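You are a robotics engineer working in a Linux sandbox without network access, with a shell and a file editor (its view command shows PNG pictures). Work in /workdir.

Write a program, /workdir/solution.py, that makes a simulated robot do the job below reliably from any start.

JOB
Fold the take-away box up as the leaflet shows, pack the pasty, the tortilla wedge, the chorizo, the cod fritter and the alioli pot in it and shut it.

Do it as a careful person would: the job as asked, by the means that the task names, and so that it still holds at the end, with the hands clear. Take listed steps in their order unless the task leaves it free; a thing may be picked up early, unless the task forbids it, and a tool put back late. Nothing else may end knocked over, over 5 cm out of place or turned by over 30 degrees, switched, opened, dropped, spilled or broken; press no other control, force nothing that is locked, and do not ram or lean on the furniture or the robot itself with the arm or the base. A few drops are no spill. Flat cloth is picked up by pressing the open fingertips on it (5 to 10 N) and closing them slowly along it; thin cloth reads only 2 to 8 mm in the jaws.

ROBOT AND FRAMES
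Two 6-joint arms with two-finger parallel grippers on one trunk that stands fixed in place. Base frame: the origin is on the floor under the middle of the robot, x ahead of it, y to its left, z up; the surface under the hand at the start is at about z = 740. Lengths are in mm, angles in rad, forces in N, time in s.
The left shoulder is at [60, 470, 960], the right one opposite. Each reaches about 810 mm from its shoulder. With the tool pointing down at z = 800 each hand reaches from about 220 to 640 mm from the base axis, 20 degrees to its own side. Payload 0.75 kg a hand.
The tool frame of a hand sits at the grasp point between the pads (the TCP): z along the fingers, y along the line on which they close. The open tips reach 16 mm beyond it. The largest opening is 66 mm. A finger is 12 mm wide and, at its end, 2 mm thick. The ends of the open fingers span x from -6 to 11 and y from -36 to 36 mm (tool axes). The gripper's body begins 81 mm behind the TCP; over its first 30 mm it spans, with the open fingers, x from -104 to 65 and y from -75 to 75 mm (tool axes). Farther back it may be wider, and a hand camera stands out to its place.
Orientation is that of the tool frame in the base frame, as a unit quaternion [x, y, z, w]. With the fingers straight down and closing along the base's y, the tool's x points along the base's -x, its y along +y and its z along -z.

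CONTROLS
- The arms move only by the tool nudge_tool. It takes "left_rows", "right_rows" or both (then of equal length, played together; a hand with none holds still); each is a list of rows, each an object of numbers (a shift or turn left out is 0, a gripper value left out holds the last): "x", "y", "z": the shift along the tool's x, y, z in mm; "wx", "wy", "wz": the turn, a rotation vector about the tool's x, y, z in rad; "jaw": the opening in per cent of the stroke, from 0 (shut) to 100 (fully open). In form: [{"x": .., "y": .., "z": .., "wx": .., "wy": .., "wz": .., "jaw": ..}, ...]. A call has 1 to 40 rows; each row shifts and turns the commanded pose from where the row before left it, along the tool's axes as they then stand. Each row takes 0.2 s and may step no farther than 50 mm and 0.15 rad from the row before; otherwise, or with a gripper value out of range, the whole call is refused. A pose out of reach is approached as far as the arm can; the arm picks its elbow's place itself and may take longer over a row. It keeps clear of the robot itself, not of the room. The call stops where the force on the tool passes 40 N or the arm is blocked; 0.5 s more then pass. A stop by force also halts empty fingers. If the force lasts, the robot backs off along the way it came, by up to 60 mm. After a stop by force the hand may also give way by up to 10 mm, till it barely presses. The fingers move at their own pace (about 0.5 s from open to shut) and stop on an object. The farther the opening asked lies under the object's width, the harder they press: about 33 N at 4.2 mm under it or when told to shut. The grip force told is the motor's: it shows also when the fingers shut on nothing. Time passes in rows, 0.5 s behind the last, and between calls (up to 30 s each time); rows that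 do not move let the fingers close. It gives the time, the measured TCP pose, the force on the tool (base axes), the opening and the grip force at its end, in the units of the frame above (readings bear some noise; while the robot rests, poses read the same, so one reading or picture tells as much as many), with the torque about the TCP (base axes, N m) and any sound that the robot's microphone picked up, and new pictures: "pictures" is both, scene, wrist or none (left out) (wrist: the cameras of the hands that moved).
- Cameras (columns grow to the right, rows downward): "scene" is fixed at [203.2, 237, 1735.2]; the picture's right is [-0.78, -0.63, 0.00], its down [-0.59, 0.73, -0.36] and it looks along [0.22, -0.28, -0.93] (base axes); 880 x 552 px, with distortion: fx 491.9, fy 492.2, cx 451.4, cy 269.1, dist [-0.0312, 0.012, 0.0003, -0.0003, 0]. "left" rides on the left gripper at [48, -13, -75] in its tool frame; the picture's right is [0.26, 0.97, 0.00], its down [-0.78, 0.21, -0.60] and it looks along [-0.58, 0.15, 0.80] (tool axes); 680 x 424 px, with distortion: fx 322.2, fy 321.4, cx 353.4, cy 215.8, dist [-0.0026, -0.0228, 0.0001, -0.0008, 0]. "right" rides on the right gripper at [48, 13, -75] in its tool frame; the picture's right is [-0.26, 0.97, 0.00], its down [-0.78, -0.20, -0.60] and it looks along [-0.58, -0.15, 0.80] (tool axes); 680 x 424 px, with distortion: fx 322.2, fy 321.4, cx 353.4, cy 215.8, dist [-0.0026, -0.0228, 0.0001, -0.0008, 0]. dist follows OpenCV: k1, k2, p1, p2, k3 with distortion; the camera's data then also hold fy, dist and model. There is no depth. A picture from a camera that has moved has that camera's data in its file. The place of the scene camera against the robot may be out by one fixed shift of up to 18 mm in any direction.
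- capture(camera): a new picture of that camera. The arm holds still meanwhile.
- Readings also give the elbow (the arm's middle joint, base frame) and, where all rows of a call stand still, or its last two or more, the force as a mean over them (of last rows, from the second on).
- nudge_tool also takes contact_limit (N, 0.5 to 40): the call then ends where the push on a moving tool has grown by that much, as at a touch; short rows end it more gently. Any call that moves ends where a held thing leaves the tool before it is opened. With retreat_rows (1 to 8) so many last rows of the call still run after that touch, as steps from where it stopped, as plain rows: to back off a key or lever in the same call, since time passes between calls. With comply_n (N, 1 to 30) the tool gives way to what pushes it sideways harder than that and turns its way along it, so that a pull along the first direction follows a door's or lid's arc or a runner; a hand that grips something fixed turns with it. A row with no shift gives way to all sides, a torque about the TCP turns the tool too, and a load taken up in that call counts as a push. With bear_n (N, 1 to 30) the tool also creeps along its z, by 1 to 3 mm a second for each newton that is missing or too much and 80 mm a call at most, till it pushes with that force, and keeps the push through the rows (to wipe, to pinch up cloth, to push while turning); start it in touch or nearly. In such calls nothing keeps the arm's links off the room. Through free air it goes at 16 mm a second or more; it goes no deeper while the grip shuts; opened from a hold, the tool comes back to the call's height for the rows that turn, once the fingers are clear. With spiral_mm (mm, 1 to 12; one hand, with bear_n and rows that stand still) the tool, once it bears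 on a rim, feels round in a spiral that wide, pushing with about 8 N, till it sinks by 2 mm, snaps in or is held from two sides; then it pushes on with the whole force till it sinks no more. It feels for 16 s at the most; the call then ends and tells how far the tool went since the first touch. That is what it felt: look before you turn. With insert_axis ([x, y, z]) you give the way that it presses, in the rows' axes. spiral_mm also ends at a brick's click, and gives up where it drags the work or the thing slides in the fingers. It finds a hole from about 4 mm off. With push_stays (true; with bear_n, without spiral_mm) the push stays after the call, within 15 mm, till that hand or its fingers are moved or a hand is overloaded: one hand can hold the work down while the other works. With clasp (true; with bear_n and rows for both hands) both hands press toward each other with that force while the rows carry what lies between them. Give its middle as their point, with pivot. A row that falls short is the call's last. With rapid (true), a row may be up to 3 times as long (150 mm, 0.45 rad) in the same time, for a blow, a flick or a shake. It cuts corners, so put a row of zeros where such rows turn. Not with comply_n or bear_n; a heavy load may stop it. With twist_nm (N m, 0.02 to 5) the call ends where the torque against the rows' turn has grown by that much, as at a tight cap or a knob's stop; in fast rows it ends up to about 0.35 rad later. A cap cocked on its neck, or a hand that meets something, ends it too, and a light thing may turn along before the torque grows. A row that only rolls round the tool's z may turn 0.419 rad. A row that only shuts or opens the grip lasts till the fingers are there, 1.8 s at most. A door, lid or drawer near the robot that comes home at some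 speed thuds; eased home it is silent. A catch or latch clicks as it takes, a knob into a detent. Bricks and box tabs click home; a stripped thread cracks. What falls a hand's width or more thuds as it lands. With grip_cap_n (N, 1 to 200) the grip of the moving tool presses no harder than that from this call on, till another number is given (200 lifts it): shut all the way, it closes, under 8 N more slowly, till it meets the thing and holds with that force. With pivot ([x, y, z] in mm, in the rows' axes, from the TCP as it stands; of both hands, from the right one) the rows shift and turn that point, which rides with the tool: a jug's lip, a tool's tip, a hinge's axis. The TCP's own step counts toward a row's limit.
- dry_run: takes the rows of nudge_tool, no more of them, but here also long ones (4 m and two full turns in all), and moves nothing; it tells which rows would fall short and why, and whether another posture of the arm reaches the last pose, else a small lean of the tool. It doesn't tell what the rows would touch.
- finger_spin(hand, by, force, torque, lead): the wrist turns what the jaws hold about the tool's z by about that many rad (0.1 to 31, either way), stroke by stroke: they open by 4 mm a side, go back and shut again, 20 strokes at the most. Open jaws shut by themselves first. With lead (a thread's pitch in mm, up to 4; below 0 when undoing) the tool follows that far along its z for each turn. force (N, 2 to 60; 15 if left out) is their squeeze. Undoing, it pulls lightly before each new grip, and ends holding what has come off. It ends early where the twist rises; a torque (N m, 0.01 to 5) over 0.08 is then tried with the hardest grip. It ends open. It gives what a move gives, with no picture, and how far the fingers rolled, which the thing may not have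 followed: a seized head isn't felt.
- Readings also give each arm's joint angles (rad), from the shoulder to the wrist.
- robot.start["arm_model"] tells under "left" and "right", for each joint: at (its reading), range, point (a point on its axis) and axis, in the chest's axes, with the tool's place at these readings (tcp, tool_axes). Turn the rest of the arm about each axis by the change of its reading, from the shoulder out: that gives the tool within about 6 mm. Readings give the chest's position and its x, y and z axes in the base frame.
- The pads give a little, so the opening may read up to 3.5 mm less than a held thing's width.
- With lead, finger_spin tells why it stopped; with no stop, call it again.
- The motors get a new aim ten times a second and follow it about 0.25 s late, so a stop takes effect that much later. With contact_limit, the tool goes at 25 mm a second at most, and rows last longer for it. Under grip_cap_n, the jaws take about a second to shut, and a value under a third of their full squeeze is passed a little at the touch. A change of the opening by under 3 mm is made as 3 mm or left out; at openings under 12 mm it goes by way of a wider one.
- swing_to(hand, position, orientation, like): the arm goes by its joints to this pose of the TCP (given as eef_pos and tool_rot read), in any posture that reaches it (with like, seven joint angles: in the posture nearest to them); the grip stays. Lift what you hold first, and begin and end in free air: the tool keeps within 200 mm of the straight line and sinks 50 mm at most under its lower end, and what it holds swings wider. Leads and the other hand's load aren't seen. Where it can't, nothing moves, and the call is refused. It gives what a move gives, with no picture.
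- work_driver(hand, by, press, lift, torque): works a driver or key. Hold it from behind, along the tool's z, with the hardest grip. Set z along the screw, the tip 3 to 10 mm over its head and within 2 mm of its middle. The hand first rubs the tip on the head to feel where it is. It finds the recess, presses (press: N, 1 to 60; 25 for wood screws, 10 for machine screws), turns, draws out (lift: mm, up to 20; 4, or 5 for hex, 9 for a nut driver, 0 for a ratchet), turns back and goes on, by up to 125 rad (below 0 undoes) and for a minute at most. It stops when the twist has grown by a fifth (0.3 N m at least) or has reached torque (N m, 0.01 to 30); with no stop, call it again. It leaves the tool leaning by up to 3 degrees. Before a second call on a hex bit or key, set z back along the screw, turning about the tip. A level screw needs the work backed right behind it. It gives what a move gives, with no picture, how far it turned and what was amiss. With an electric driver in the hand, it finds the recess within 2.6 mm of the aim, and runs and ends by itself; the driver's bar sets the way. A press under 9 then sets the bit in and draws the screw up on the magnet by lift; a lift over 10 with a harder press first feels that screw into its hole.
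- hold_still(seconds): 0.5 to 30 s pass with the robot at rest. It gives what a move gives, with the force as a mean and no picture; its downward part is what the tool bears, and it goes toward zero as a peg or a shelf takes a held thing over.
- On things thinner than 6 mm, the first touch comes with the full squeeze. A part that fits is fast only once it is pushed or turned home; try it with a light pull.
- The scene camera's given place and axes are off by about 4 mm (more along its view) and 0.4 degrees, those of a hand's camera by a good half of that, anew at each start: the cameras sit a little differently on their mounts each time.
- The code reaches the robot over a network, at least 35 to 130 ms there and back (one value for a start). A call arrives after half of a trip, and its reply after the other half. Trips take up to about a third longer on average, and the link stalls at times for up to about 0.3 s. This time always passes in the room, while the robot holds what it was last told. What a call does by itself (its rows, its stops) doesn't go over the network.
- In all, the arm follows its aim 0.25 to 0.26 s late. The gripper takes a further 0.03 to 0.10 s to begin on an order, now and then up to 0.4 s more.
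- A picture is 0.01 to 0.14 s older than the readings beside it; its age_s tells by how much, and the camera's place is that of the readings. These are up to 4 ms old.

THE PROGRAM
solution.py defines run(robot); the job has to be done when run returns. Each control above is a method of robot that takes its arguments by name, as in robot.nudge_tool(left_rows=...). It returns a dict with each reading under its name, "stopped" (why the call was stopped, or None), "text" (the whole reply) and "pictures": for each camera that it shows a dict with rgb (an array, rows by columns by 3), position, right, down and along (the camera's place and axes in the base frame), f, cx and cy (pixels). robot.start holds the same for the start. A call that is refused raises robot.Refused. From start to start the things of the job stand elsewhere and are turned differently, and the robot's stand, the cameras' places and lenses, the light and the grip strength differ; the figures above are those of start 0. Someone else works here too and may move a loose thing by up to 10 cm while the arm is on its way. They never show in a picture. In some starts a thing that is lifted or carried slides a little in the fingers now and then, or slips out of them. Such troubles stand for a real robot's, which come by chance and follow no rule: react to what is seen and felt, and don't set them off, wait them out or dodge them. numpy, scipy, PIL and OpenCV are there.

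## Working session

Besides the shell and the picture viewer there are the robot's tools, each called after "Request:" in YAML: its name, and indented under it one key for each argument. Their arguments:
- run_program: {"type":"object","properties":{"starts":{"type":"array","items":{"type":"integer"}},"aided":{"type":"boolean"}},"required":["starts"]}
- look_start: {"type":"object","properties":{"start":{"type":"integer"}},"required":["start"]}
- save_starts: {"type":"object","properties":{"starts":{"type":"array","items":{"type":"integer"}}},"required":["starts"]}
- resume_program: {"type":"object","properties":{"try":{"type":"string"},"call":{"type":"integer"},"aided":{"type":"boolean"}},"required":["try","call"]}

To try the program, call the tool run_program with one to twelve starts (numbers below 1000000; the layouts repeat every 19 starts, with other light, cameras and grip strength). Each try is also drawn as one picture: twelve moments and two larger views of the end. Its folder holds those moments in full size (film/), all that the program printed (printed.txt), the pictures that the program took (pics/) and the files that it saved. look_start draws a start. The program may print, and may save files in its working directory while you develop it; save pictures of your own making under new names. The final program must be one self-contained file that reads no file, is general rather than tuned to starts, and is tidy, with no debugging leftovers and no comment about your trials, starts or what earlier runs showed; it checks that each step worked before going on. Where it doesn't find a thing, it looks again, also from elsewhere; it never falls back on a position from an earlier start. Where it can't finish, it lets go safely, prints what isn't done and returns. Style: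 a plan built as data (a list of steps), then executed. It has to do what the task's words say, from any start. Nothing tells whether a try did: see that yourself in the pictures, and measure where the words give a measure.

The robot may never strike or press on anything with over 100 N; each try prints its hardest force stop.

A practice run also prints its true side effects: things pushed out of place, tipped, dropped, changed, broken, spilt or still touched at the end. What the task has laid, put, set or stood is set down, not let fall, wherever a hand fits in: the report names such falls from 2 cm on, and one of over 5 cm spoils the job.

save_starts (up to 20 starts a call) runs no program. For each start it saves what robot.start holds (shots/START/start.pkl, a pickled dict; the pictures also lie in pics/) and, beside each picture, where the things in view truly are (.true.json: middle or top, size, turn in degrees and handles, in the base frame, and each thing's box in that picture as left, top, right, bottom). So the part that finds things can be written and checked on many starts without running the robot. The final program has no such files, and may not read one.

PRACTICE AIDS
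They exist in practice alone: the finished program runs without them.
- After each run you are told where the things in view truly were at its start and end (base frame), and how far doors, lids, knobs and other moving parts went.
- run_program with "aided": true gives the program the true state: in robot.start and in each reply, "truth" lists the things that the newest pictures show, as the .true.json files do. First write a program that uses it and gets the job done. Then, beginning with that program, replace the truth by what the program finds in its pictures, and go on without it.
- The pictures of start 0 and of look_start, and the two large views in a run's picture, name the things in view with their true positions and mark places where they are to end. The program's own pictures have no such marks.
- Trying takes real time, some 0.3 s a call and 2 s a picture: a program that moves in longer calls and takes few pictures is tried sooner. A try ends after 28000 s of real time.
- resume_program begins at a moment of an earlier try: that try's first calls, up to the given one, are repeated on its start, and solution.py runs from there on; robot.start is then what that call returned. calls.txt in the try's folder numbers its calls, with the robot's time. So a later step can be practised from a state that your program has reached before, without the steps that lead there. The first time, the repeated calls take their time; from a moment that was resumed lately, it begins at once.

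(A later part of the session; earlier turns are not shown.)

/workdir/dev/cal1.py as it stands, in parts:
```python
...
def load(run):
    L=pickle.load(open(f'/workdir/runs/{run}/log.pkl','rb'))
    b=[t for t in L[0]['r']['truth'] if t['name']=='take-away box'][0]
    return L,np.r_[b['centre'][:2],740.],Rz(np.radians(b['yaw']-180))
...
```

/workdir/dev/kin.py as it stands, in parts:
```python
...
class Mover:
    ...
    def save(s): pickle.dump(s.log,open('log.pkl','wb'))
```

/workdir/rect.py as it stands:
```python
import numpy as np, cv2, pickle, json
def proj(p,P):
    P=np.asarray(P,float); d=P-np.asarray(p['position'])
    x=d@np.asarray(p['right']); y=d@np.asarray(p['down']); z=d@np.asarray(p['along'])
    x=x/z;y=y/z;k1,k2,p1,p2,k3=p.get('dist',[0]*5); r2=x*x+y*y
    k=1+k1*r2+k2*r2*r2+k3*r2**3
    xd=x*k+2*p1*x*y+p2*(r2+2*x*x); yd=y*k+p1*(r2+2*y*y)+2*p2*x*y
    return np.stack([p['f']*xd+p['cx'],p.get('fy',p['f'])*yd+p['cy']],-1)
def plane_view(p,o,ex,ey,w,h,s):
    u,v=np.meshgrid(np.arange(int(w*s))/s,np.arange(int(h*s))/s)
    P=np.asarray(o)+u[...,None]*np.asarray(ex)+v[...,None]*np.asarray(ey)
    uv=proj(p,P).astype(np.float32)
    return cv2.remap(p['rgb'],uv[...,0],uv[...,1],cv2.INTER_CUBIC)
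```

```bash
cd /workdir/dev; cat box.py fold.py dbg.py e3.py; cat e5.py
```

```text
# ---------------------------------------------------------------- the box

CARD = 3.0


def mirrored(half):
    return half + [(-x, y) for x, y in reversed(half)]


def blank_panels():
    """Each panel of the flat blank: its parent, a point on its crease, the way out from there, and its outline.

    The origin is the middle of the floor; y points to the front wall and x to the far side.
    """
    panels = {
        "floor": (None, (0, 0), (0, 1), mirrored([(96.5, 101.5), (96.5, -101.5)])),
        "front": ("floor", (0, 101.5), (0, 1), mirrored([(97, 149.5), (97, 101.5)])),
        "rim": ("front", (0, 149.5), (0, 1), mirrored([(93, 155.5), (93, 149.5)])),
        "liner": ("rim", (0, 155.5), (0, 1),
                  mirrored([(37, 203), (38, 206), (70, 206), (71, 203), (91, 203), (93, 155.5)])),
        "back": ("floor", (0, -101.5), (0, -1), mirrored([(96.5, -101.5), (96.5, -149.5)])),
        "lid": ("back", (0, -149.5), (0, -1), mirrored([(92, -149.5), (92, -342.5)])),
        "flap": ("lid", (0, -342.5), (0, -1), mirrored([(89, -342.5), (76, -382.5)])),
    }
    paired = {
        "side": ("floor", (96.5, 0), (1, 0), [(96.5, 100), (144.5, 100), (144.5, -100), (96.5, -100)]),
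        "front ear": ("side", (121, 98), (0, 1), [(99, 158), (133, 158), (143, 138), (143, 98), (99, 98)]),
        "back ear": ("side", (121, -98), (0, -1), [(99, -98), (143, -98), (143, -134), (133, -154), (99, -154)]),
        "wing": ("lid", (92, -255), (1, 0),
                 [(92, -154), (105, -160.5), (116, -171), (132, -198), (132, -321), (92, -337)]),
    }
    for where, sign in (("near ", -1), ("far ", 1)):
        for name, (parent, point, out, outline) in paired.items():
            flip = vec(sign, 1)
            panels[where + name] = (where + parent if parent in paired else parent, flip * point, flip * out,
                                    (flip * outline)[::sign])
    return {name: (parent, vec(*point, CARD / 2), vec(*out, 0), np.array(outline, float))
            for name, (parent, point, out, outline) in panels.items()}


PANELS = blank_panels()


class Box:
    """Where the box lies and how far each crease is folded, in degrees."""

    def __init__(self, x, y, yaw, folds=None):
        self.x, self.y, self.yaw, self.folds = x, y, yaw, dict(folds or {})

    def folded(self, folds):
        return Box(self.x, self.y, self.yaw, {**self.folds, **folds})

    def frame(self, panel="floor"):
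        """The shift and turn that take this panel from the flat drawing to its place."""
        parent, point, out, _ = PANELS[panel]
        if parent is None:
            return vec(self.x, self.y, TABLE), rz(rad(self.yaw))
        p, R = self.frame(parent)
        fold = turn(np.cross(out, EZ) * rad(self.folds.get(panel, 0)))
        return p + R @ (point - fold @ point), R @ fold

    def place(self, point, panel="floor"):
        p, R = self.frame(panel)
        return p + np.asarray(point, float) @ R.T


def pad(finger, gap, depth):
    """The point on a finger's pad that lies this far up from its tip."""
    return fingertip(finger, gap) + vec(0, finger * 0.096 * depth, -depth)


class Crease:
    """The plane across a crease, for one hand: u runs out toward the free edge, z up from the card's underside."""

    def __init__(self, box, panel, inner, shift=(0, 0, 0)):
        parent, point, out, _ = PANELS[panel]
        self.origin = box.place(point + shift - EZ * CARD / 2, parent)
        R = box.frame(parent)[1]
        self.out, self.up, self.inner = R @ out, R[:, 2], inner

    def at(self, u, z):
        return self.origin + u * self.out + z * self.up

    def on(self, angle, r, lift=0.0):
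        """A point of the panel, r from the crease and lift above its middle plane."""
        c, s = np.cos(rad(angle)), np.sin(rad(angle))
        return self.at(r * c - lift * s, CARD / 2 + r * s + lift * c)

    def tool(self, lean):
        """Jaws across the crease, the hand leaning inward by this much."""
        c, s = np.cos(rad(lean)), np.sin(rad(lean))
        return axes(s * self.out - c * self.up, -self.inner * (c * self.out + s * self.up))


def tip_height(arm, finger):
    """How far the lowest corner of a fingertip reads above the table."""
    corners = fingertip(finger, arm.gap) + np.array([(x, finger * y, 0) for x in (-4.7, 4.7) for y in (0, 2.9)])
    return min(arm.point(corner)[2] for corner in corners) - TABLE


def prise(rig, arm, crease, width, squeeze=17, top=46):
    """Pinches a flat panel between its crease and its edge and rolls it part way up."""
    inner, gap = crease.inner, min(width + 18, OPEN)
    u = width + 5.3 - gap

    def pose(u, z, lean, gap, jaw=None, down=0, inward=0):
        return Pose(crease.at(u, z), crease.tool(lean), fingertip(inner, gap), jaw, -down * EZ - inward * crease.out)

    def across(finger=inner):
        return (arm.point(fingertip(finger, arm.gap)) - crease.origin) @ crease.out

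    rig.travel(arm, pose(u, 50, -6, gap, gap))
    rig.line(arm, [pose(u, 13, -6, gap)], step=12, grip_cap_n=200)
    rig.line(arm, [pose(u, 5, -6, gap), pose(u, 6.5, -6, gap, down=16)], step=3)
    table = tip_height(arm, -inner)
    rig.line(arm, [pose(u, CARD, lean, gap, down=18) for lean in (-3, 0)], step=5)
    card = tip_height(arm, inner)
    level = -np.degrees((card - table + 0.6) / gap)
    rig.line(arm, [pose(u, card, level - 1.5, gap, down=10)] + [pose(u, card, level, gap, down=20)] * 3, step=5, bear_n=20)
    rig.line(arm, [pose(u, card, level, gap, 0, 20)] * 5, grip_cap_n=12)
    held = arm.gap; say(f'lev {table:.1f} {card:.1f} pinch u {across():.1f} h {tip_height(arm,-inner)-table:.1f}')
    u += (gap - held) / 2
    rig.line(arm, [pose(u - 2 * t, card, level + lean, held, None, 20, 9) for t, lean in enumerate((0, 0, 1, 2.5, 4))], bear_n=21)
    rig.line(arm, [pose(u - 8, card, level + 4, held, 0, 20, 9)] * 2, grip_cap_n=squeeze); say(f'  firm u {across():.1f}')
    rig.line(arm, [pose(u - 7 - lean / 4, card, level + lean, held, None, 20, 9) for lean in np.linspace(6, 24, 8)], bear_n=21); say(f'  24 u {across():.1f}')
    back = level + 24
    if arm.gap > width - 6:
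        rig.line(arm, [pose(u - 13, card, level + top, held, None, 14, 9)], step=8); say(f'  top u {across():.1f}')
    held = arm.gap
    rig.line(arm, [pose(u - 6, card, back, held, None, 6)], step=12)
    rig.line(arm, [pose(u - 6, card, back, held, None, 0)] * 3, bear_n=2)
    rig.line(arm, [pose(u - 6, card + 1, back, g, g) for g in np.linspace(held, gap, 4)[1:]], grip_cap_n=200)
    rig.line(arm, [pose(u - 6, 15, back, gap), pose(u, 60, 0, gap)], step=15); off=arm.pose()[0]-arm.pose(arm.aim)[0]
    rig.anchor(arm); say(f'  up {off}')


def roll(rig, arm, crease, width, rest, top=50):
    """Pinches a panel that stands off the table and rolls it farther up."""
    inner, held = crease.inner, width * np.cos(rad(rest)) + 3
    gap = min(held + 12, OPEN)

    def pose(u, z, lean, gap, jaw=None, down=0):
        return Pose(crease.at(u, z), crease.tool(lean), fingertip(inner, gap), jaw, -down * EZ - down / 3 * crease.out)

    rig.travel(arm, pose(-5, 55, -2, gap, gap))
    rig.line(arm, [pose(-5, 10, -2, gap)], step=12)
    rig.line(arm, [pose(-5, 2, -2, gap), pose(-5, CARD, -2, gap, down=14)], step=3)
    rig.line(arm, [pose(-5, CARD, -2, g, g, 14) for g in np.linspace(gap, held + 3, 3)[1:]] + [pose(-5, CARD, -2, held, 0, 14)] * 3, grip_cap_n=13)
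    held = arm.gap; say('pinch')
    rig.line(arm, [pose(-5, CARD, top, held, 0, 14)], step=9); say('  rolled')
    held, back = arm.gap, min(top * 0.3, 20)
    rig.line(arm, [pose(-5, CARD, back, held, None, 4)], step=12)
    rig.line(arm, [pose(-5, CARD + 2, back, g, g) for g in np.linspace(held, gap, 4)[1:]], grip_cap_n=200)
    rig.line(arm, [pose(-5, 55, 0, gap)], step=15); say('  up')


def clamp(rig, arm, crease, width, rest, lean=-3.0, valley=-2.0, height=5.5):
    """Closes the jaws on the faces of a half-raised panel, bringing it upright. Gives the depth of the grip."""
    inner = crease.inner
    gap = min(width - valley + 8, OPEN)
    R = crease.tool(lean)

    def pose(z, gap, jaw):
        return Pose(crease.at(valley, z), R, fingertip(inner, gap), jaw)

    rig.travel(arm, pose(55, gap, gap))
    rig.line(arm, [pose(12, gap, gap)], step=15)
    rig.line(arm, [pose(height, gap, gap)], step=4)
    depth = (crease.at(valley, height) - crease.on(rest, width, -CARD / 2)) @ R[:, 2]
    held = width * np.cos(rad(rest - lean)) - valley
    poses = [pose(height, g, g) for g in np.arange(gap - 3.2, held - 3, -3.2)]
    for g in np.linspace(held - 7, CARD, int(held / 3.8)):
        span = g - 0.8 + 0.096 * depth
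        skew = np.degrees(np.arctan2(depth, span) + np.arcsin(CARD / np.hypot(depth, span)))
        poses.append(Pose(crease.on(lean + skew, width, -CARD / 2) + 1.0 * crease.up, R, pad(-inner, g, depth), g - 1.5))
    rig.line(arm, poses + [poses[-1]._replace(gap=0)] * 2, step=30, grip_cap_n=200); say(f'clamped depth {depth:.1f}')
    return depth


def swing(rig, arm, crease, r, angles, press=4, **options):
    """Turns a panel that is held by its faces, with the fingertips r from its crease."""
    path = np.concatenate([np.linspace(a, b, int(abs(b - a) / 5) + 2)[1:] for a, b in zip(angles, angles[1:])])
    return rig.line(arm, [Pose(crease.on(a, r), crease.tool(a - 90), gap=0, push=-press * EZ) for a in path], step=30, **options)


def slide(rig, arm, box, goal, spot=(0, 0, 0), closing=0):
    """Presses both fingertips on the card and takes the box along to the goal."""

    def pose(b, z, press=0):
        return Pose(b.place(vec(*spot) + z * EZ), hand(b.yaw + closing), gap=OPEN, push=-press * EZ)

    rig.travel(arm, pose(box, 75))
    rig.line(arm, [pose(box, 10)], step=15)
    rig.line(arm, [pose(box, CARD), pose(box, CARD, 14)], step=3)
    rig.line(arm, [pose(goal, CARD, 14)], step=10)
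    rig.line(arm, [pose(goal, CARD), pose(goal, 10), pose(goal, 75)], step=15)

import pickle, os
np.set_printoptions(precision=1,suppress=True,linewidth=200)
SHORT={'right side':'sideN','left side':'sideF','right front ear':'earNf','left front ear':'earFf','right back ear':'earNb','left back ear':'earFb','front wall':'front','wall top':'top','inner wall':'inner','back wall':'back','lid':'lid','right lid wing':'wingN','left lid wing':'wingF','lid flap':'flap'}
class Spy:
    """Logs each call; keeps the latest truth."""
    def __init__(s,robot,start=None):
        s.r=robot; s.start=start or robot.start; s.Refused=robot.Refused; s.log=[]; s.ang={}; s.n=0; s.box=None; s.things={}; s.see(robot.start)
    def see(s,r):
        s.fresh={}
        for t in r.get('truth',[]):
            s.things[t['name']]=t
            if t['name']=='take-away box': s.box=t
            if 'now' in t and t['name'][14:] in SHORT: s.ang[SHORT[t['name'][14:]]]=s.fresh[SHORT[t['name'][14:]]]=t['now']
        if 'sound' in r or 'heard' in r.get('text',''): print('   SOUND',[l for l in r['text'].split('\n') if 'sound' in l or 'heard' in l])
    def __getattr__(s,name):
        def f(**k):
            r=getattr(s.r,name)(**k); s.n+=1; s.see(r); s.log.append((name,k,{a:b for a,b in r.items() if a!='pictures'})); return r
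        return f
    def frame(s): return np.r_[s.box['centre'][:2],TABLE],rz(rad(s.box['yaw']-180))
    def state(s): return (f"#{s.n} box {[int(x) for x in s.box['centre']]} y{s.box['yaw']:.0f} t{s.box['tilt']:.0f} " if s.box else f'#{s.n} ')+' '.join(f"{k}={v:.0f}{'' if k in s.fresh else '?'}" for k,v in s.ang.items() if abs(v)>1.9)
def checkpoint(spy,rig,name,extra=None):
    pickle.dump(dict(n=spy.n,arms=rig.arms and {k:a.__dict__ for k,a in rig.arms.items()},ang=spy.ang,extra=extra),open(f'ck_{name}.pkl','wb')); print('CHECKPOINT',name,spy.n)
def begin(robot,ck=None,start=0):
    spy=Spy(robot)
    if 'arm_model' not in robot.start: spy.start=dict(robot.start,arm_model=pickle.load(open('/workdir/shots/0/start.pkl','rb'))['arm_model'])
    rig=Rig(spy); extra=None
    if ck:
        d=pickle.load(open('/workdir/runs/'+ck,'rb')); spy.n=d['n']; spy.ang={**d['ang'],**spy.ang}; extra=d['extra']
        for k,a in d['arms'].items(): rig.arms[k].__dict__.update(a)
    elif start is not None:
        for k,e in pickle.load(open('/workdir/dev/errs.pkl','rb'))[start].items(): rig.arms[k].errors=e
    return spy,rig,extra
G={}
LONG={'sideN':'near side','sideF':'far side','earNf':'near front ear','earFf':'far front ear','earNb':'near back ear','earFb':'far back ear','top':'rim','inner':'liner','wingN':'near wing','wingF':'far wing'}
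def say(tag,arm=None):
    spy,rig=G['spy'],G['rig']; arm=arm or G.get('arm') or rig.left
    print(tag,spy.state(),'| gap',arm.gap,'F',np.round(arm.force).astype(int),'gf %.0f'%rig.reply[arm.side+'_gripper_force'])
def truebox():
    spy=G['spy']; b=spy.box
    return Box(b['centre'][0],b['centre'][1],(b['yaw']%360)-180,{LONG.get(k,k):v for k,v in spy.ang.items()})
_begin=begin
def begin(*a,**k):
    r=_begin(*a,**k); G['spy'],G['rig']=r[:2]; return r
def panel_up(rig,arm,name,width,inner,top,back,shift=(0,-30,0)):
    for k in range(6):
        b=truebox(); rest=b.folds.get(name,0); c=Crease(b,name,inner,shift)
        if rest>28: break
        if rest<4: prise(rig,arm,c,width)
        else: roll(rig,arm,c,width,rest)
    else: raise Trouble('prise')
    c=Crease(truebox(),name,inner,shift)
    d=clamp(rig,arm,c,width,rest)
    swing(rig,arm,c,width-d,(82,top)); say('over')
    swing(rig,arm,c,width-d,(top,back),press=0)
    R=c.tool(back-90)
    rig.line(arm,[Pose(c.on(back,width-d),R,gap=24)]*3)
    rig.line(arm,[Pose(c.on(back,70),R,gap=24)]); say('REST')
    return c
def which(robot):
    c=[t for t in robot.start['truth'] if t['name']=='take-away box'][0]['centre']
    for s in (0,13,16):
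        if np.allclose(pickle.load(open(f'/workdir/shots/{s}/start.pkl','rb'))['left_eef_pos'],robot.start['left_eef_pos'],atol=3): return s
def run(robot):
    spy,rig,_=begin(robot,start=which(robot)); L=rig.left
    try:
        rig.anchor(L)
        slide(rig,L,truebox(),Box(410,270,0)); say('slid')
        panel_up(rig,L,'near side',48,1,139,86)
        checkpoint(spy,rig,'near')
        panel_up(rig,L,'far side',48,-1,139,86)
        checkpoint(spy,rig,'sides')
    except Trouble as e: print(e)
    finally: pickle.dump(spy.log,open('log.pkl','wb'))
def probe(rig,arm,name,inner,width,inset,squeeze,press,drag,top=26):
    crease=Crease(truebox(),name,inner,(0,-30,0)); gap=min(width+inset+5,OPEN); u=-inset; spy=G['spy']; key={v:k for k,v in LONG.items()}.get(name,name)
    def pose(u, z, lean, gap, jaw=None, press=0): return Pose(crease.at(u, z), crease.tool(lean), fingertip(inner, gap), jaw, -press*EZ)
    def across(finger=inner): return (arm.point(fingertip(finger, arm.gap)) - crease.origin) @ crease.out
    def st():
        th=spy.ang.get(key,0); tip=arm.point(fingertip(-inner,arm.gap))[2]-TABLE-table
        return f'th {th:.1f} h {tip-width*np.sin(rad(th))-1.5*(1-np.cos(rad(th))):.1f} u {across():.1f}'
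    rig.travel(arm, pose(u, 50, -6, gap, gap))
    rig.line(arm, [pose(u, 13, -6, gap)], step=12, grip_cap_n=200)
    rig.line(arm, [pose(u, 5, -6, gap), pose(u, 6.5, -6, gap, press=14)], step=3)
    table = tip_height(arm, -inner)
    rig.line(arm, [pose(u, CARD, lean, gap, None, 16) for lean in (-3, 0)], step=5)
    card = tip_height(arm, inner); level = -np.degrees((card - table + 0.6) / gap)
    rig.line(arm, [pose(u, card, level - 1.5, gap, None, 10)]+[pose(u, card, level, gap, None, 20)]*3, step=5,bear_n=press); say(f'{name} S{squeeze} P{press} d{drag} '+st())
    if 'txt' not in G: G['txt']=1; print([l for l in rig.reply['text'].split('\n') if not l.startswith(('left_','right_','chest','t:','truth'))][:3],[k for k in rig.reply if not k.startswith(('left','right'))])
    rig.line(arm, [pose(u, card, level, gap, 0, 20)] * 5, grip_cap_n=squeeze); say(' pinch '+st())
    held=arm.gap; u+=(gap-held)/2
    rig.line(arm,[pose(u-drag*t,card,level,held,None,20) for t in (.15,.3,.45,.5)]+[pose(u-drag*(.5+.5*l/top),card,level+l,held,None,20) for l in (1,2.5,4.5)],bear_n=press); say(' start '+st())
    rig.line(arm,[pose(u-drag*(.5+.5*l/top),card,level+l,held,None,20) for l in np.linspace(7,top,8)],bear_n=press); say(' top   '+st())
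    u-=drag; l=top
    rig.line(arm, [pose(u, card, level+l, g, g, 4) for g in np.linspace(arm.gap, gap, 4)[1:]], grip_cap_n=200)
    rig.line(arm, [pose(u, 25, level+l, gap), pose(u, 65, 0, gap)], step=15); off=arm.pose()[0]-arm.pose(arm.aim)[0]; rig.anchor(arm); say(f'  up {off}')
def run(robot):
    spy,rig,_=begin(robot); L=rig.left
    try:
        rig.anchor(L)
        slide(rig,L,truebox(),Box(415,265,0))
        probe(rig,L,'near side',1,48,12,13,22,16)
        probe(rig,L,'far side',-1,48,12,13,22,24)
    except Trouble as e: print(e)
    finally: pickle.dump(spy.log,open('log.pkl','wb'))
```

View /workdir/start0/pics/000_scene.png

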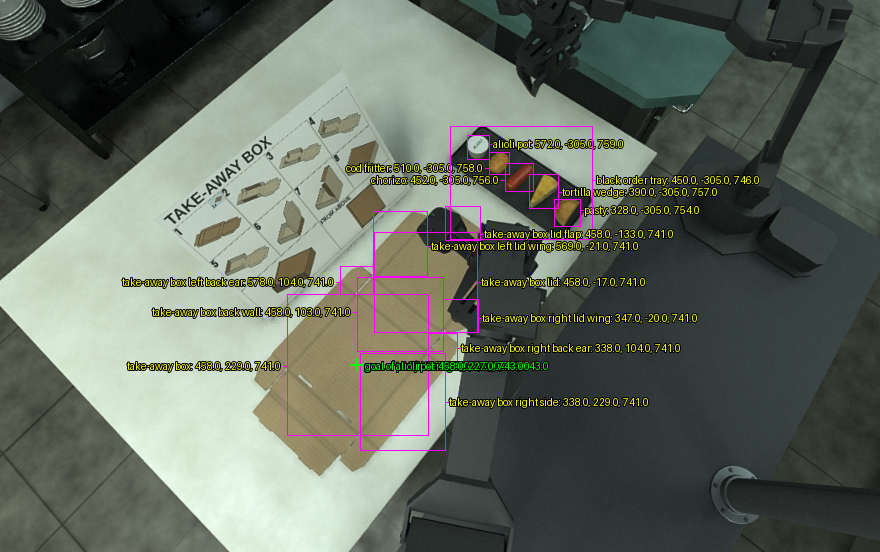

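```bash
cd /workdir; python3 - <<'E'
import json
d=json.load(open('shots/0/pics/000_scene.true.json')) if __import__('os').path.exists('shots/0/pics/000_scene.true.json') else None
if d is None:
    import glob; print(glob.glob('shots/0/*'),glob.glob('shots/0/pics/*'))
else:
    for t in (d if isinstance(d,list) else d.get('things',d)): print({k:v for k,v in t.items() if k not in('box',)})
E
ls runs | tail -5; cat dev/cal3.py dev/cal1.py | head -220
```

```text
{'name': 'take-away box', 'centre': [458.0, 229.0, 741.0], 'size': [193.0, 203.0, 3.0], 'yaw': 180.0, 'tilt': 0, 'foot_top_z': [740.0, 743.0]}
{'name': 'pasty', 'centre': [328.0, -305.0, 754.0], 'size': [72.0, 39.0, 20.0], 'yaw': -86.0, 'tilt': 0, 'foot_top_z': [744.0, 764.0]}
{'name': 'take-away box inside', 'top': [458.0, 227.0, 743.0], 'size': [166.0, 166.0], 'yaw': 180.0}
{'name': 'tortilla wedge', 'centre': [390.0, -305.0, 757.0], 'size': [79.0, 40.0, 26.0], 'yaw': -90.0, 'tilt': 0, 'foot_top_z': [744.0, 770.0]}
{'name': 'chorizo', 'centre': [452.0, -305.0, 756.0], 'size': [80.0, 27.0, 24.0], 'yaw': -96.0, 'tilt': 0, 'foot_top_z': [744.0, 768.0]}
{'name': 'cod fritter', 'centre': [510.0, -305.0, 758.0], 'size': [56.0, 41.0, 28.0], 'yaw': -82.0, 'tilt': 0, 'foot_top_z': [744.0, 772.0]}
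{'name': 'alioli pot', 'centre': [572.0, -305.0, 759.0], 'size': [49.0, 49.0, 31.0], 'yaw': -90.0, 'tilt': 0, 'foot_top_z': [744.0, 775.0]}
{'name': 'black order tray', 'centre': [450.0, -305.0, 746.0], 'size': [130.0, 320.0, 12.0], 'yaw': -90.0, 'tilt': 0, 'foot_top_z': [740.0, 752.0]}
{'name': 'take-away box right back ear', 'centre': [338.0, 104.0, 741.0], 'handles': [[342.0, 84.0, 741.0]], 'moves': 'turns', 'axis': [-1.0, 0.0, 0.0], 'pivot': [337.0, 131.0, 741.0], 'now': 0.0, 'shut_open': [90.0, 0.0]}
{'name': 'take-away box right lid wing', 'centre': [347.0, -20.0, 741.0], 'handles': [[334.0, -31.0, 741.0]], 'moves': 'turns', 'axis': [0.0, 1.0, 0.0], 'pivot': [366.0, -17.0, 741.0], 'now': 0.0, 'shut_open': [90.0, 0.0]}
{'name': 'take-away box lid flap', 'centre': [458.0, -133.0, 741.0], 'handles': [[458.0, -145.0, 741.0]], 'moves': 'turns', 'axis': [-1.0, 0.0, 0.0], 'pivot': [458.0, -113.0, 741.0], 'now': 0.0, 'shut_open': [90.0, 0.0]}
{'name': 'take-away box back wall', 'centre': [458.0, 103.0, 741.0], 'moves': 'turns', 'axis': [-1.0, 0.0, 0.0], 'pivot': [458.0, 128.0, 741.0], 'now': -0.0, 'shut_open': [90.0, 0.0]}
{'name': 'take-away box lid', 'centre': [458.0, -17.0, 741.0], 'moves': 'turns', 'axis': [-1.0, 0.0, 0.0], 'pivot': [458.0, 80.0, 741.0], 'now': 0.0, 'shut_open': [90.0, 0.0]}
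{'name': 'take-away box right side', 'centre': [338.0, 229.0, 741.0], 'moves': 'turns', 'axis': [0.0, 1.0, 0.0], 'pivot': [362.0, 229.0, 741.0], 'now': 0.0, 'shut_open': [90.0, 0.0]}
{'name': 'take-away box left lid wing', 'centre': [569.0, -21.0, 741.0], 'handles': [[582.0, -31.0, 741.0]], 'moves': 'turns', 'axis': [0.0, -1.0, 0.0], 'pivot': [550.0, -17.0, 741.0], 'now': 0.0, 'shut_open': [90.0, 0.0]}
{'name': 'take-away box left back ear', 'centre': [578.0, 104.0, 741.0], 'handles': [[569.0, 83.0, 741.0]], 'moves': 'turns', 'axis': [-1.0, 0.0, 0.0], 'pivot': [579.0, 131.0, 741.0], 'now': 0.0, 'shut_open': [90.0, 0.0]}
027_start0
028_start0
029_start0
030_start0
031_start0
from cal1 import *
np.set_printoptions(precision=3,suppress=True,linewidth=170)
out=pickle.load(open('cal1.pkl','rb'))
src=open('tips.py').read(); exec(src[src.index('def pts'):src.index('D=[]')])
g=np.array([-0.586,8.9,0.354,0.21,0.401,2.943,0.096,-0.405]); res={}
M={'left':(np.array([47.649,-12.625,-74.239]),rot([-0.544,-0.418,1.264])),'right':(np.array([47.884,12.543,-75.002]),rot([-0.448,-0.582,1.76]))}
for run in out:
  L,Bc,BR=load(run); st=int(run.split('start')[1]); res[st]={}
  for h in SH:
    Fs=[F for F in out[run] if F['h']==h and np.median(abs(F['res']))<0.6]
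    ps=[e['r']['pictures'][h] for e in L if e['tag']=='cal '+h]; p=ps[0]; mc,mR=M[h]
    lum=cv2.GaussianBlur(np.median([a['rgb'].mean(2) for a in ps],0).astype(np.float32),(0,0),.7)
    cam=lambda x:withpose(p,mc+x[:3],rot(x[3:])@mR); x=np.zeros(6); P,T,O=pts(g,66); sig=np.array([2.5,2.5,2.5,.003,.003,.003])
    for rng in (16,8,3):
        q=cam(x); uv=proj(q,P); tg=proj(q,P+T*.1)-uv; n=np.c_[tg[:,1],-tg[:,0]]; n/=np.linalg.norm(n,axis=1)[:,None]; n*=np.sign(((uv-proj(q,O))*n).sum(1))[:,None]
        s=np.arange(-rng,rng+.01,.25); S=uv[:,None]+n[:,None]*s[None,:,None]
        at=lambda o:map_coordinates(lum,[(S+n[:,None]*o)[...,1],(S+n[:,None]*o)[...,0]],order=1)
        G=(at(.7)-at(-.7))*(at(-3)<55); ok=G.max(1)>12; tgt=uv+n*s[G.argmax(1)][:,None]
        tip=lambda x:(((proj(cam(x),P)-tgt)*n).sum(1))[ok]
        x=least_squares(lambda x:np.r_[tip(x),x/sig*.3],x,loss='soft_l1',f_scale=.5,x_scale=sig).x
    for F in Fs: F['qq']=ik(h,*pread(h,F['e']))
    def r(e):
        o=[]
        for F in Fs:
            Pp,R=fk(h,F['qq']+e[:6]); c=Pp+e[6:9]+R@(mc+e[9:12]); o.append(((proj(withpose(p,c,R@rot(e[12:])@mR),F['Q'][::4])-F['tgt'][::4])*F['nn'][::4]).sum(1)*.3)
        return np.r_[np.concatenate(o),tip(e[9:])*2,e/SG]
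    SG=np.r_[[.02,.01,.01,.04,.04,.04],[6,6,6],sig]
    e=least_squares(r,np.r_[np.zeros(9),x],x_scale=SG,loss='soft_l1').x; res[st][h]=e
    print(st,h,x,'\n',e,np.std(r(e)[:-100])/.3,np.std(tip(e[9:])))
pickle.dump(res,open('errs.pkl','wb'))
import sys; sys.path.insert(0,'/workdir')
from kin import *
import cv2
from rect import proj, plane_view
from scipy.optimize import least_squares
from scipy.ndimage import map_coordinates
HALF=[(0,203),(37,203),(38,206),(70,206),(71,203),(91,203),(93,150),(97,149.5),(97,102),(99,102),(99,158),(133,158),(143,138),(143,100),(144.5,100),(144.5,-100),(143,-100),(143,-134),(133,-154),(99,-154),(99,-102),(96.5,-102),(96.5,-149.5),(92,-154),(105,-160.5),(116,-171),(132,-198),(132,-321),(94,-336),(94,-342.5),(89,-342.5),(76,-382.5),(0,-382.5)]
def outline(half=HALF,step=6):
    P=[];N=[];I=[]
    for sx in (1,-1):
        for k,(a,b) in enumerate(zip(half[:-1],half[1:])):
            a=np.array(a,float);b=np.array(b,float);L=np.linalg.norm(b-a)
            if L<15 or (abs(a[0]-98)<2.1 and abs(b[0]-98)<2.1): continue
            d=(b-a)/L; n=np.array([-d[1],d[0]])
            for t in np.arange(3,L-2,step):
                p=a+d*t; P.append([p[0]*sx,p[1],0]); N.append([n[0]*sx,n[1],0]); I.append(k)
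    return np.array(P),np.array(N),np.array(I)
def camof(p):
    R=np.stack([p['right'],p['down'],p['along']],1); u,s,v=np.linalg.svd(R); return np.array(p['position'],float),u@v
def withpose(p,c,R):
    q=dict(p); q.update(position=c,right=R[:,0],down=R[:,1],along=R[:,2]); return q
def fit(p,Bc,BR,half=HALF,T=3.0):
    P0,N0,I=outline(half); P=P0@BR.T+Bc; N=N0@BR.T
    c,R=camof(p); img=p['rgb'].astype(np.float32); H,W=img.shape[:2]
    blue=cv2.GaussianBlur(img[...,2],(0,0),0.7); sm=cv2.GaussianBlur(img,(0,0),1.2); chroma=(sm[...,0]-sm[...,2])/(sm.sum(2)+1); lum=sm.mean(2)
    top=np.percentile(lum,95)
    for rng,sc in ((45,10),(30,6),(15,3),(8,1.5),(4,0.7),(3,0.4)):
        q=withpose(p,c,R); face=((c-P)*N).sum(1)>0; Q=P+EZ*np.where(face,0,T)[:,None]
        uv=proj(q,Q); tg=proj(q,Q+np.cross(EZ,N))-uv; n=np.stack([tg[:,1],-tg[:,0]],1); n/=np.linalg.norm(n,axis=1)[:,None]; n*=np.sign(((proj(q,Q+N)-uv)*n).sum(1))[:,None]
        d=(Q-c)@R; ok=(d[:,2]>20)&(np.hypot(d[:,0],d[:,1])<1.4*d[:,2])
        s=np.arange(-rng,rng+.01,0.5); S=uv[:,None]+n[:,None]*s[None,:,None]
        def at(im,o): X=S+n[:,None]*o; return map_coordinates(im,[X[...,1],X[...,0]],order=1,cval=np.nan)
        g=at(blue,.7)-at(blue,-.7); good=(at(chroma,-5)-at(chroma,4)>0.06)&(at(lum,-5)>0.3*top)&(at(lum,4)>0.45*top)
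        g=np.where(good&np.isfinite(g),g,0); gg=g*(1-0.5*np.abs(s)/rng); k=np.clip(gg.argmax(1),1,len(s)-2); r=np.arange(len(k))
        a,b,e=g[r,k-1],g[r,k],g[r,k+1]; ok&=(b>0.06*top)&(a>0)&(e>0)
        off=s[k]+0.5*np.clip(0.5*(a-e)/np.minimum(a-2*b+e,-1e-6),-1,1); tgt=uv+n*off[:,None]
        if ok.sum()<25: return None
        f=lambda x:np.r_[((proj(withpose(p,c+x[:3],rot(x[3:]/200)@R),Q[ok])-tgt[ok])*n[ok]).sum(1)]
        o=least_squares(lambda x:np.r_[f(x),x*0.02*sc],np.zeros(6),loss='cauchy',f_scale=sc); x=o.x; res=f(x); c=c+x[:3]; R=rot(x[3:]/200)@R
    scale=np.abs(((proj(q,Q+N)-uv)*n).sum(1))
    J=o.jac[:-6]; cov=np.linalg.inv(J.T@J+1e-9*np.eye(6))
    return dict(c=c,R=R,res=res,mm=-res/scale[ok],seg=I[ok],face=face[ok],n=ok.sum(),cov=cov,Q=Q[ok],tgt=tgt[ok],nn=n[ok],P0=P0[ok],N0=N0[ok])
def load(run):
    L=pickle.load(open(f'/workdir/runs/{run}/log.pkl','rb'))
    b=[t for t in L[0]['r']['truth'] if t['name']=='take-away box'][0]
    return L,np.r_[b['centre'][:2],740.],Rz(np.radians(b['yaw']-180))
if __name__=='__main__':
    out={}; segs={}; acc=0;wt=0
    for run in ['004_start0','004_start13','004_start16']:
        L,Bc,BR=load(run); out[run]=[]
        for e in L:
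            if not e['tag'].startswith('cal'): continue
            h=e['tag'][4:]; p=e['r']['pictures'][h]; F=fit(p,Bc,BR)
            if F is None: continue
            c,R=camof(p); F.update(h=h,q=qread(h,e['r']),c0=c,R0=R,e={k:v for k,v in e['r'].items() if k!='pictures'},cmd=e['cmd'][h]); out[run].append(F)
            if run=='004_start0': print(h,F['n'],np.median(abs(F['res'])).round(2),(F['c']-c).round(1),np.degrees(rotvec(F['R']@R.T)).round(1),np.sqrt(np.diag(F['cov']))[:3].round(1))
            if np.median(abs(F['res']))<0.6 and F['n']>80:
                for k,v,f in zip(F['seg'],F['mm'],F['face']): segs.setdefault((k,f),[]).append(v)
                q=withpose(p,F['c'],F['R']); X,Y=BR[:,0],BR[:,1]
                im=plane_view(q,Bc+3*EZ+160*X+220*Y,-Y,-X,620,320,2.5).astype(float); w=(im.mean(2)>60)*1.0; w=cv2.erode(w,np.ones((3,3)))
                u,v=np.meshgrid(np.arange(1550)/2.5,np.arange(800)/2.5); d=Bc+160*X+220*Y-u[...,None]*Y-v[...,None]*X-F['c']; dd=np.linalg.norm(d,axis=2)
                w*=((d@F['R'][:,2])>0.6*dd)*(200/dd)**4*(abs(d[...,2])/dd)**4
                acc=acc+im*w[...,None]; wt=wt+w
    for k in sorted({k for k,f in segs}): print(HALF[k],HALF[k+1],[(round(float(np.median(segs[(k,f)])),2),len(segs[(k,f)])) for f in (False,True) if (k,f) in segs])
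    pickle.dump(out,open('cal1.pkl','wb'))
    im=(acc/(wt[...,None]+1e-9)).astype(np.uint8).copy()
    for sx in (1,-1): cv2.polylines(im,[np.array([[(220-y)*2.5*16,(160-sx*x)*2.5*16] for x,y in HALF],np.int32)],False,(255,0,0),1,cv2.LINE_AA,4) if sx==1 else 0
    cv2.imwrite('../view/a.png',im[...,::-1])
```

```bash
cd /workdir; ls view pics | head -50; cat rect.py; cat mont.py; cat build.sh; ls runs/031_start0 runs/031_start0/film
```

```text
pics:

view:
a.png
b.png
s1.png
s16.png
import numpy as np, cv2, pickle, json
def proj(p,P):
    P=np.asarray(P,float); d=P-np.asarray(p['position'])
    x=d@np.asarray(p['right']); y=d@np.asarray(p['down']); z=d@np.asarray(p['along'])
    x=x/z;y=y/z;k1,k2,p1,p2,k3=p.get('dist',[0]*5); r2=x*x+y*y
    k=1+k1*r2+k2*r2*r2+k3*r2**3
    xd=x*k+2*p1*x*y+p2*(r2+2*x*x); yd=y*k+p1*(r2+2*y*y)+2*p2*x*y
    return np.stack([p['f']*xd+p['cx'],p.get('fy',p['f'])*yd+p['cy']],-1)
def plane_view(p,o,ex,ey,w,h,s):
    u,v=np.meshgrid(np.arange(int(w*s))/s,np.arange(int(h*s))/s)
    P=np.asarray(o)+u[...,None]*np.asarray(ex)+v[...,None]*np.asarray(ey)
    uv=proj(p,P).astype(np.float32)
    return cv2.remap(p['rgb'],uv[...,0],uv[...,1],cv2.INTER_CUBIC)
import sys
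from PIL import Image, ImageDraw
def mont(files,out,cols=2,scale=1.0,crop=None):
    ims=[Image.open(f).convert('RGB') if isinstance(f,str) else Image.fromarray(f) for f in files]
    if crop: ims=[i.crop(crop) for i in ims]
    ims=[i.resize((int(i.width*scale),int(i.height*scale)),Image.LANCZOS) for i in ims]
    w=max(i.width for i in ims); h=max(i.height for i in ims)
    W=Image.new('RGB',(w*cols,h*((len(ims)+cols-1)//cols)))
    for k,i in enumerate(ims):
        ImageDraw.Draw(i).text((3,3),files[k].split('/')[-1][:-4] if isinstance(files[k],str) else str(k),fill=(255,255,0))
        W.paste(i,((k%cols)*w,(k//cols)*h))
    W.save(out)
if __name__=='__main__':
    mont(sys.argv[3:],'/workdir/view/a.png',int(sys.argv[1]),float(sys.argv[2]))
#!/bin/bash
cd /workdir/dev; cat "$@" | grep -v "^from \(kin\|vis\|box\|lib\) import" > ../solution.py
runs/031_start0:
calls.txt
film
film.png
log.pkl
pics
printed.txt
solution.py

runs/031_start0/film:
00_0s.png
01_13s.png
02_31s.png
03_42s.png
04_57s.png
05_67s.png
06_88s.png
07_98s.png
08_114s.png
09_133s.png
10_158s.png
11_169s.png
```

```bash
cd /workdir; python3 - <<'E'
import subprocess,glob
print(sorted(glob.glob('runs/*'))[:12])
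print(glob.glob('runs/00[3-6]*/pics/*')[:60])
E
python3 mont.py 4 0.45 $(for i in 0 1 2 3 4 5 6 7 8 9 10 11 12 13 14 15; do ls shots/$i/pics/000_scene.png; done)
```

```text
['runs/002_start1', 'runs/003_start1', 'runs/004_start0', 'runs/004_start13', 'runs/004_start16', 'runs/005_start0', 'runs/006_start0', 'runs/007_start0', 'runs/008_start0', 'runs/009_start0', 'runs/010_start0', 'runs/011_start0']
['runs/006_start0/pics/000_scene.png', 'runs/006_start0/pics/000_left.json', 'runs/006_start0/pics/000_left.png', 'runs/006_start0/pics/000_scene.json', 'runs/006_start0/pics/000_right.png', 'runs/006_start0/pics/000_right.json', 'runs/003_start1/pics/009_scene.png', 'runs/003_start1/pics/000_scene.png', 'runs/003_start1/pics/000_left.json', 'runs/003_start1/pics/000_left.png', 'runs/003_start1/pics/009_scene.json', 'runs/003_start1/pics/010_left.json', 'runs/003_start1/pics/000_scene.json', 'runs/003_start1/pics/012_left.png', 'runs/003_start1/pics/000_right.png', 'runs/003_start1/pics/009_left.json', 'runs/003_start1/pics/010_left.png', 'runs/003_start1/pics/009_left.png', 'runs/003_start1/pics/012_left.json', 'runs/003_start1/pics/000_right.json', 'runs/004_start13/pics/032_left.json', 'runs/004_start13/pics/056_right.png', 'runs/004_start13/pics/025_left.png', 'runs/004_start13/pics/002_left.png', 'runs/004_start13/pics/056_right.json', 'runs/004_start13/pics/049_right.json', 'runs/004_start13/pics/000_scene.png', 'runs/004_start13/pics/034_left.json', 'runs/004_start13/pics/042_right.png', 'runs/004_start13/pics/044_right.png', 'runs/004_start13/pics/039_scene.png', 'runs/004_start13/pics/000_left.json', 'runs/004_start13/pics/016_left.json', 'runs/004_start13/pics/028_left.png', 'runs/004_start13/pics/000_left.png', 'runs/004_start13/pics/003_left.json', 'runs/004_start13/pics/008_left.png',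 'runs/004_start13/pics/028_left.json', 'runs/004_start13/pics/006_left.json', 'runs/004_start13/pics/049_right.png', 'runs/004_start13/pics/000_scene.json', 'runs/004_start13/pics/039_left.json', 'runs/004_start13/pics/015_left.png', 'runs/004_start13/pics/052_right.png', 'runs/004_start13/pics/020_left.png', 'runs/004_start13/pics/054_right.png', 'runs/004_start13/pics/029_left.png', 'runs/004_start13/pics/039_scene.json', 'runs/004_start13/pics/013_left.json', 'runs/004_start13/pics/011_left.png', 'runs/004_start13/pics/053_right.png', 'runs/004_start13/pics/041_right.json', 'runs/004_start13/pics/039_left.png', 'runs/004_start13/pics/018_left.png', 'runs/004_start13/pics/013_left.png', 'runs/004_start13/pics/006_left.png', 'runs/004_start13/pics/008_left.json', 'runs/004_start13/pics/037_left.json', 'runs/004_start13/pics/012_left.png', 'runs/004_start13/pics/031_left.json']
```

View /workdir/view/a.png

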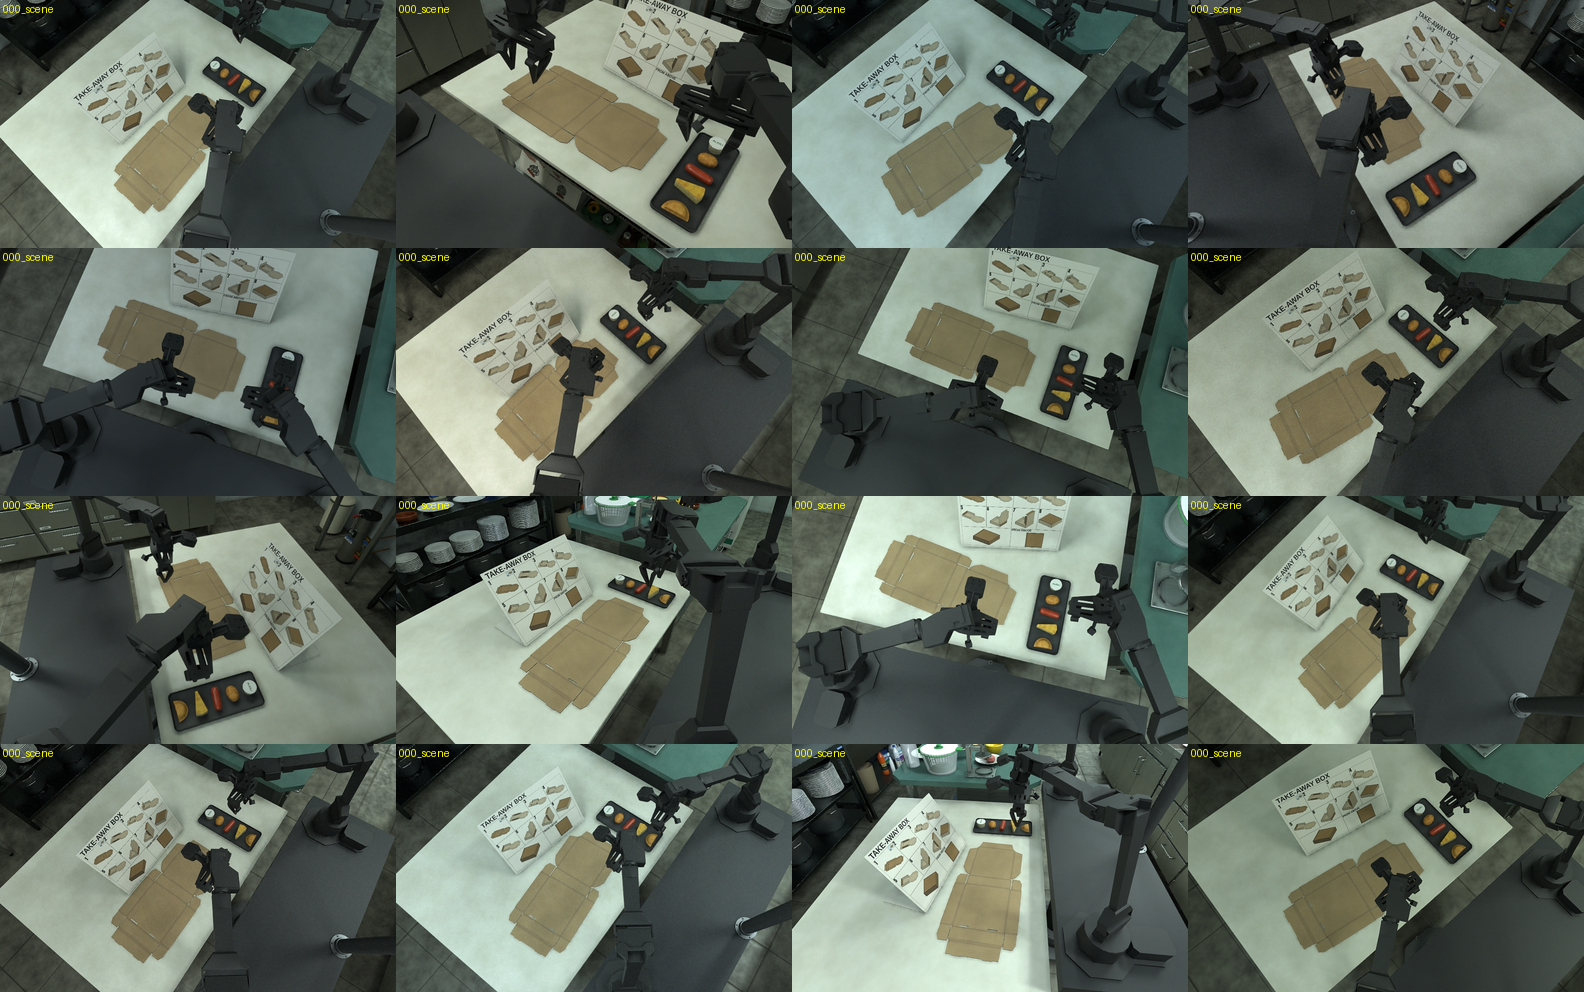

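```bash
cd /workdir; python3 mont.py 3 0.5 runs/003_start1/pics/*left.png
```

```text
(no output)
```

View /workdir/view/a.png

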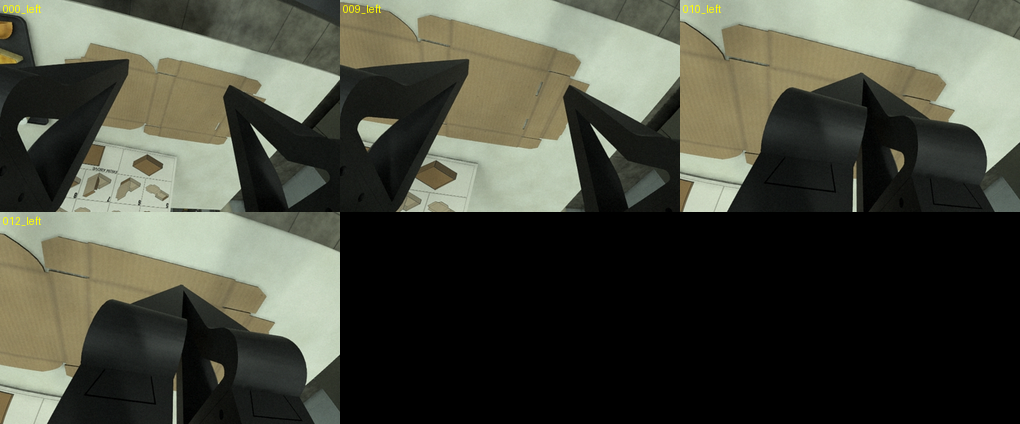

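```bash
cd /workdir; python3 - <<'E'
from PIL import Image
a=Image.open('shots/12/pics/000_scene.png').crop((150,40,420,320)).resize((1080,1120),Image.LANCZOS).rotate(-50,Image.BICUBIC).crop((0,200,1080,950))
b=Image.open('shots/9/pics/000_scene.png').crop((180,90,450,320)).resize((1080,920),Image.LANCZOS).rotate(-25,Image.BICUBIC).crop((0,100,1080,850))
W=Image.new('RGB',(1080,750)); W.paste(b,(0,0)); W.save('view/a.png')
E
ls runs/002_start1/ runs/002_start1/pics | head -40
```

```text
runs/002_start1/:
pics

runs/002_start1/pics:
000_left.json
000_left.png
000_right.json
000_right.png
000_scene.json
000_scene.png
```

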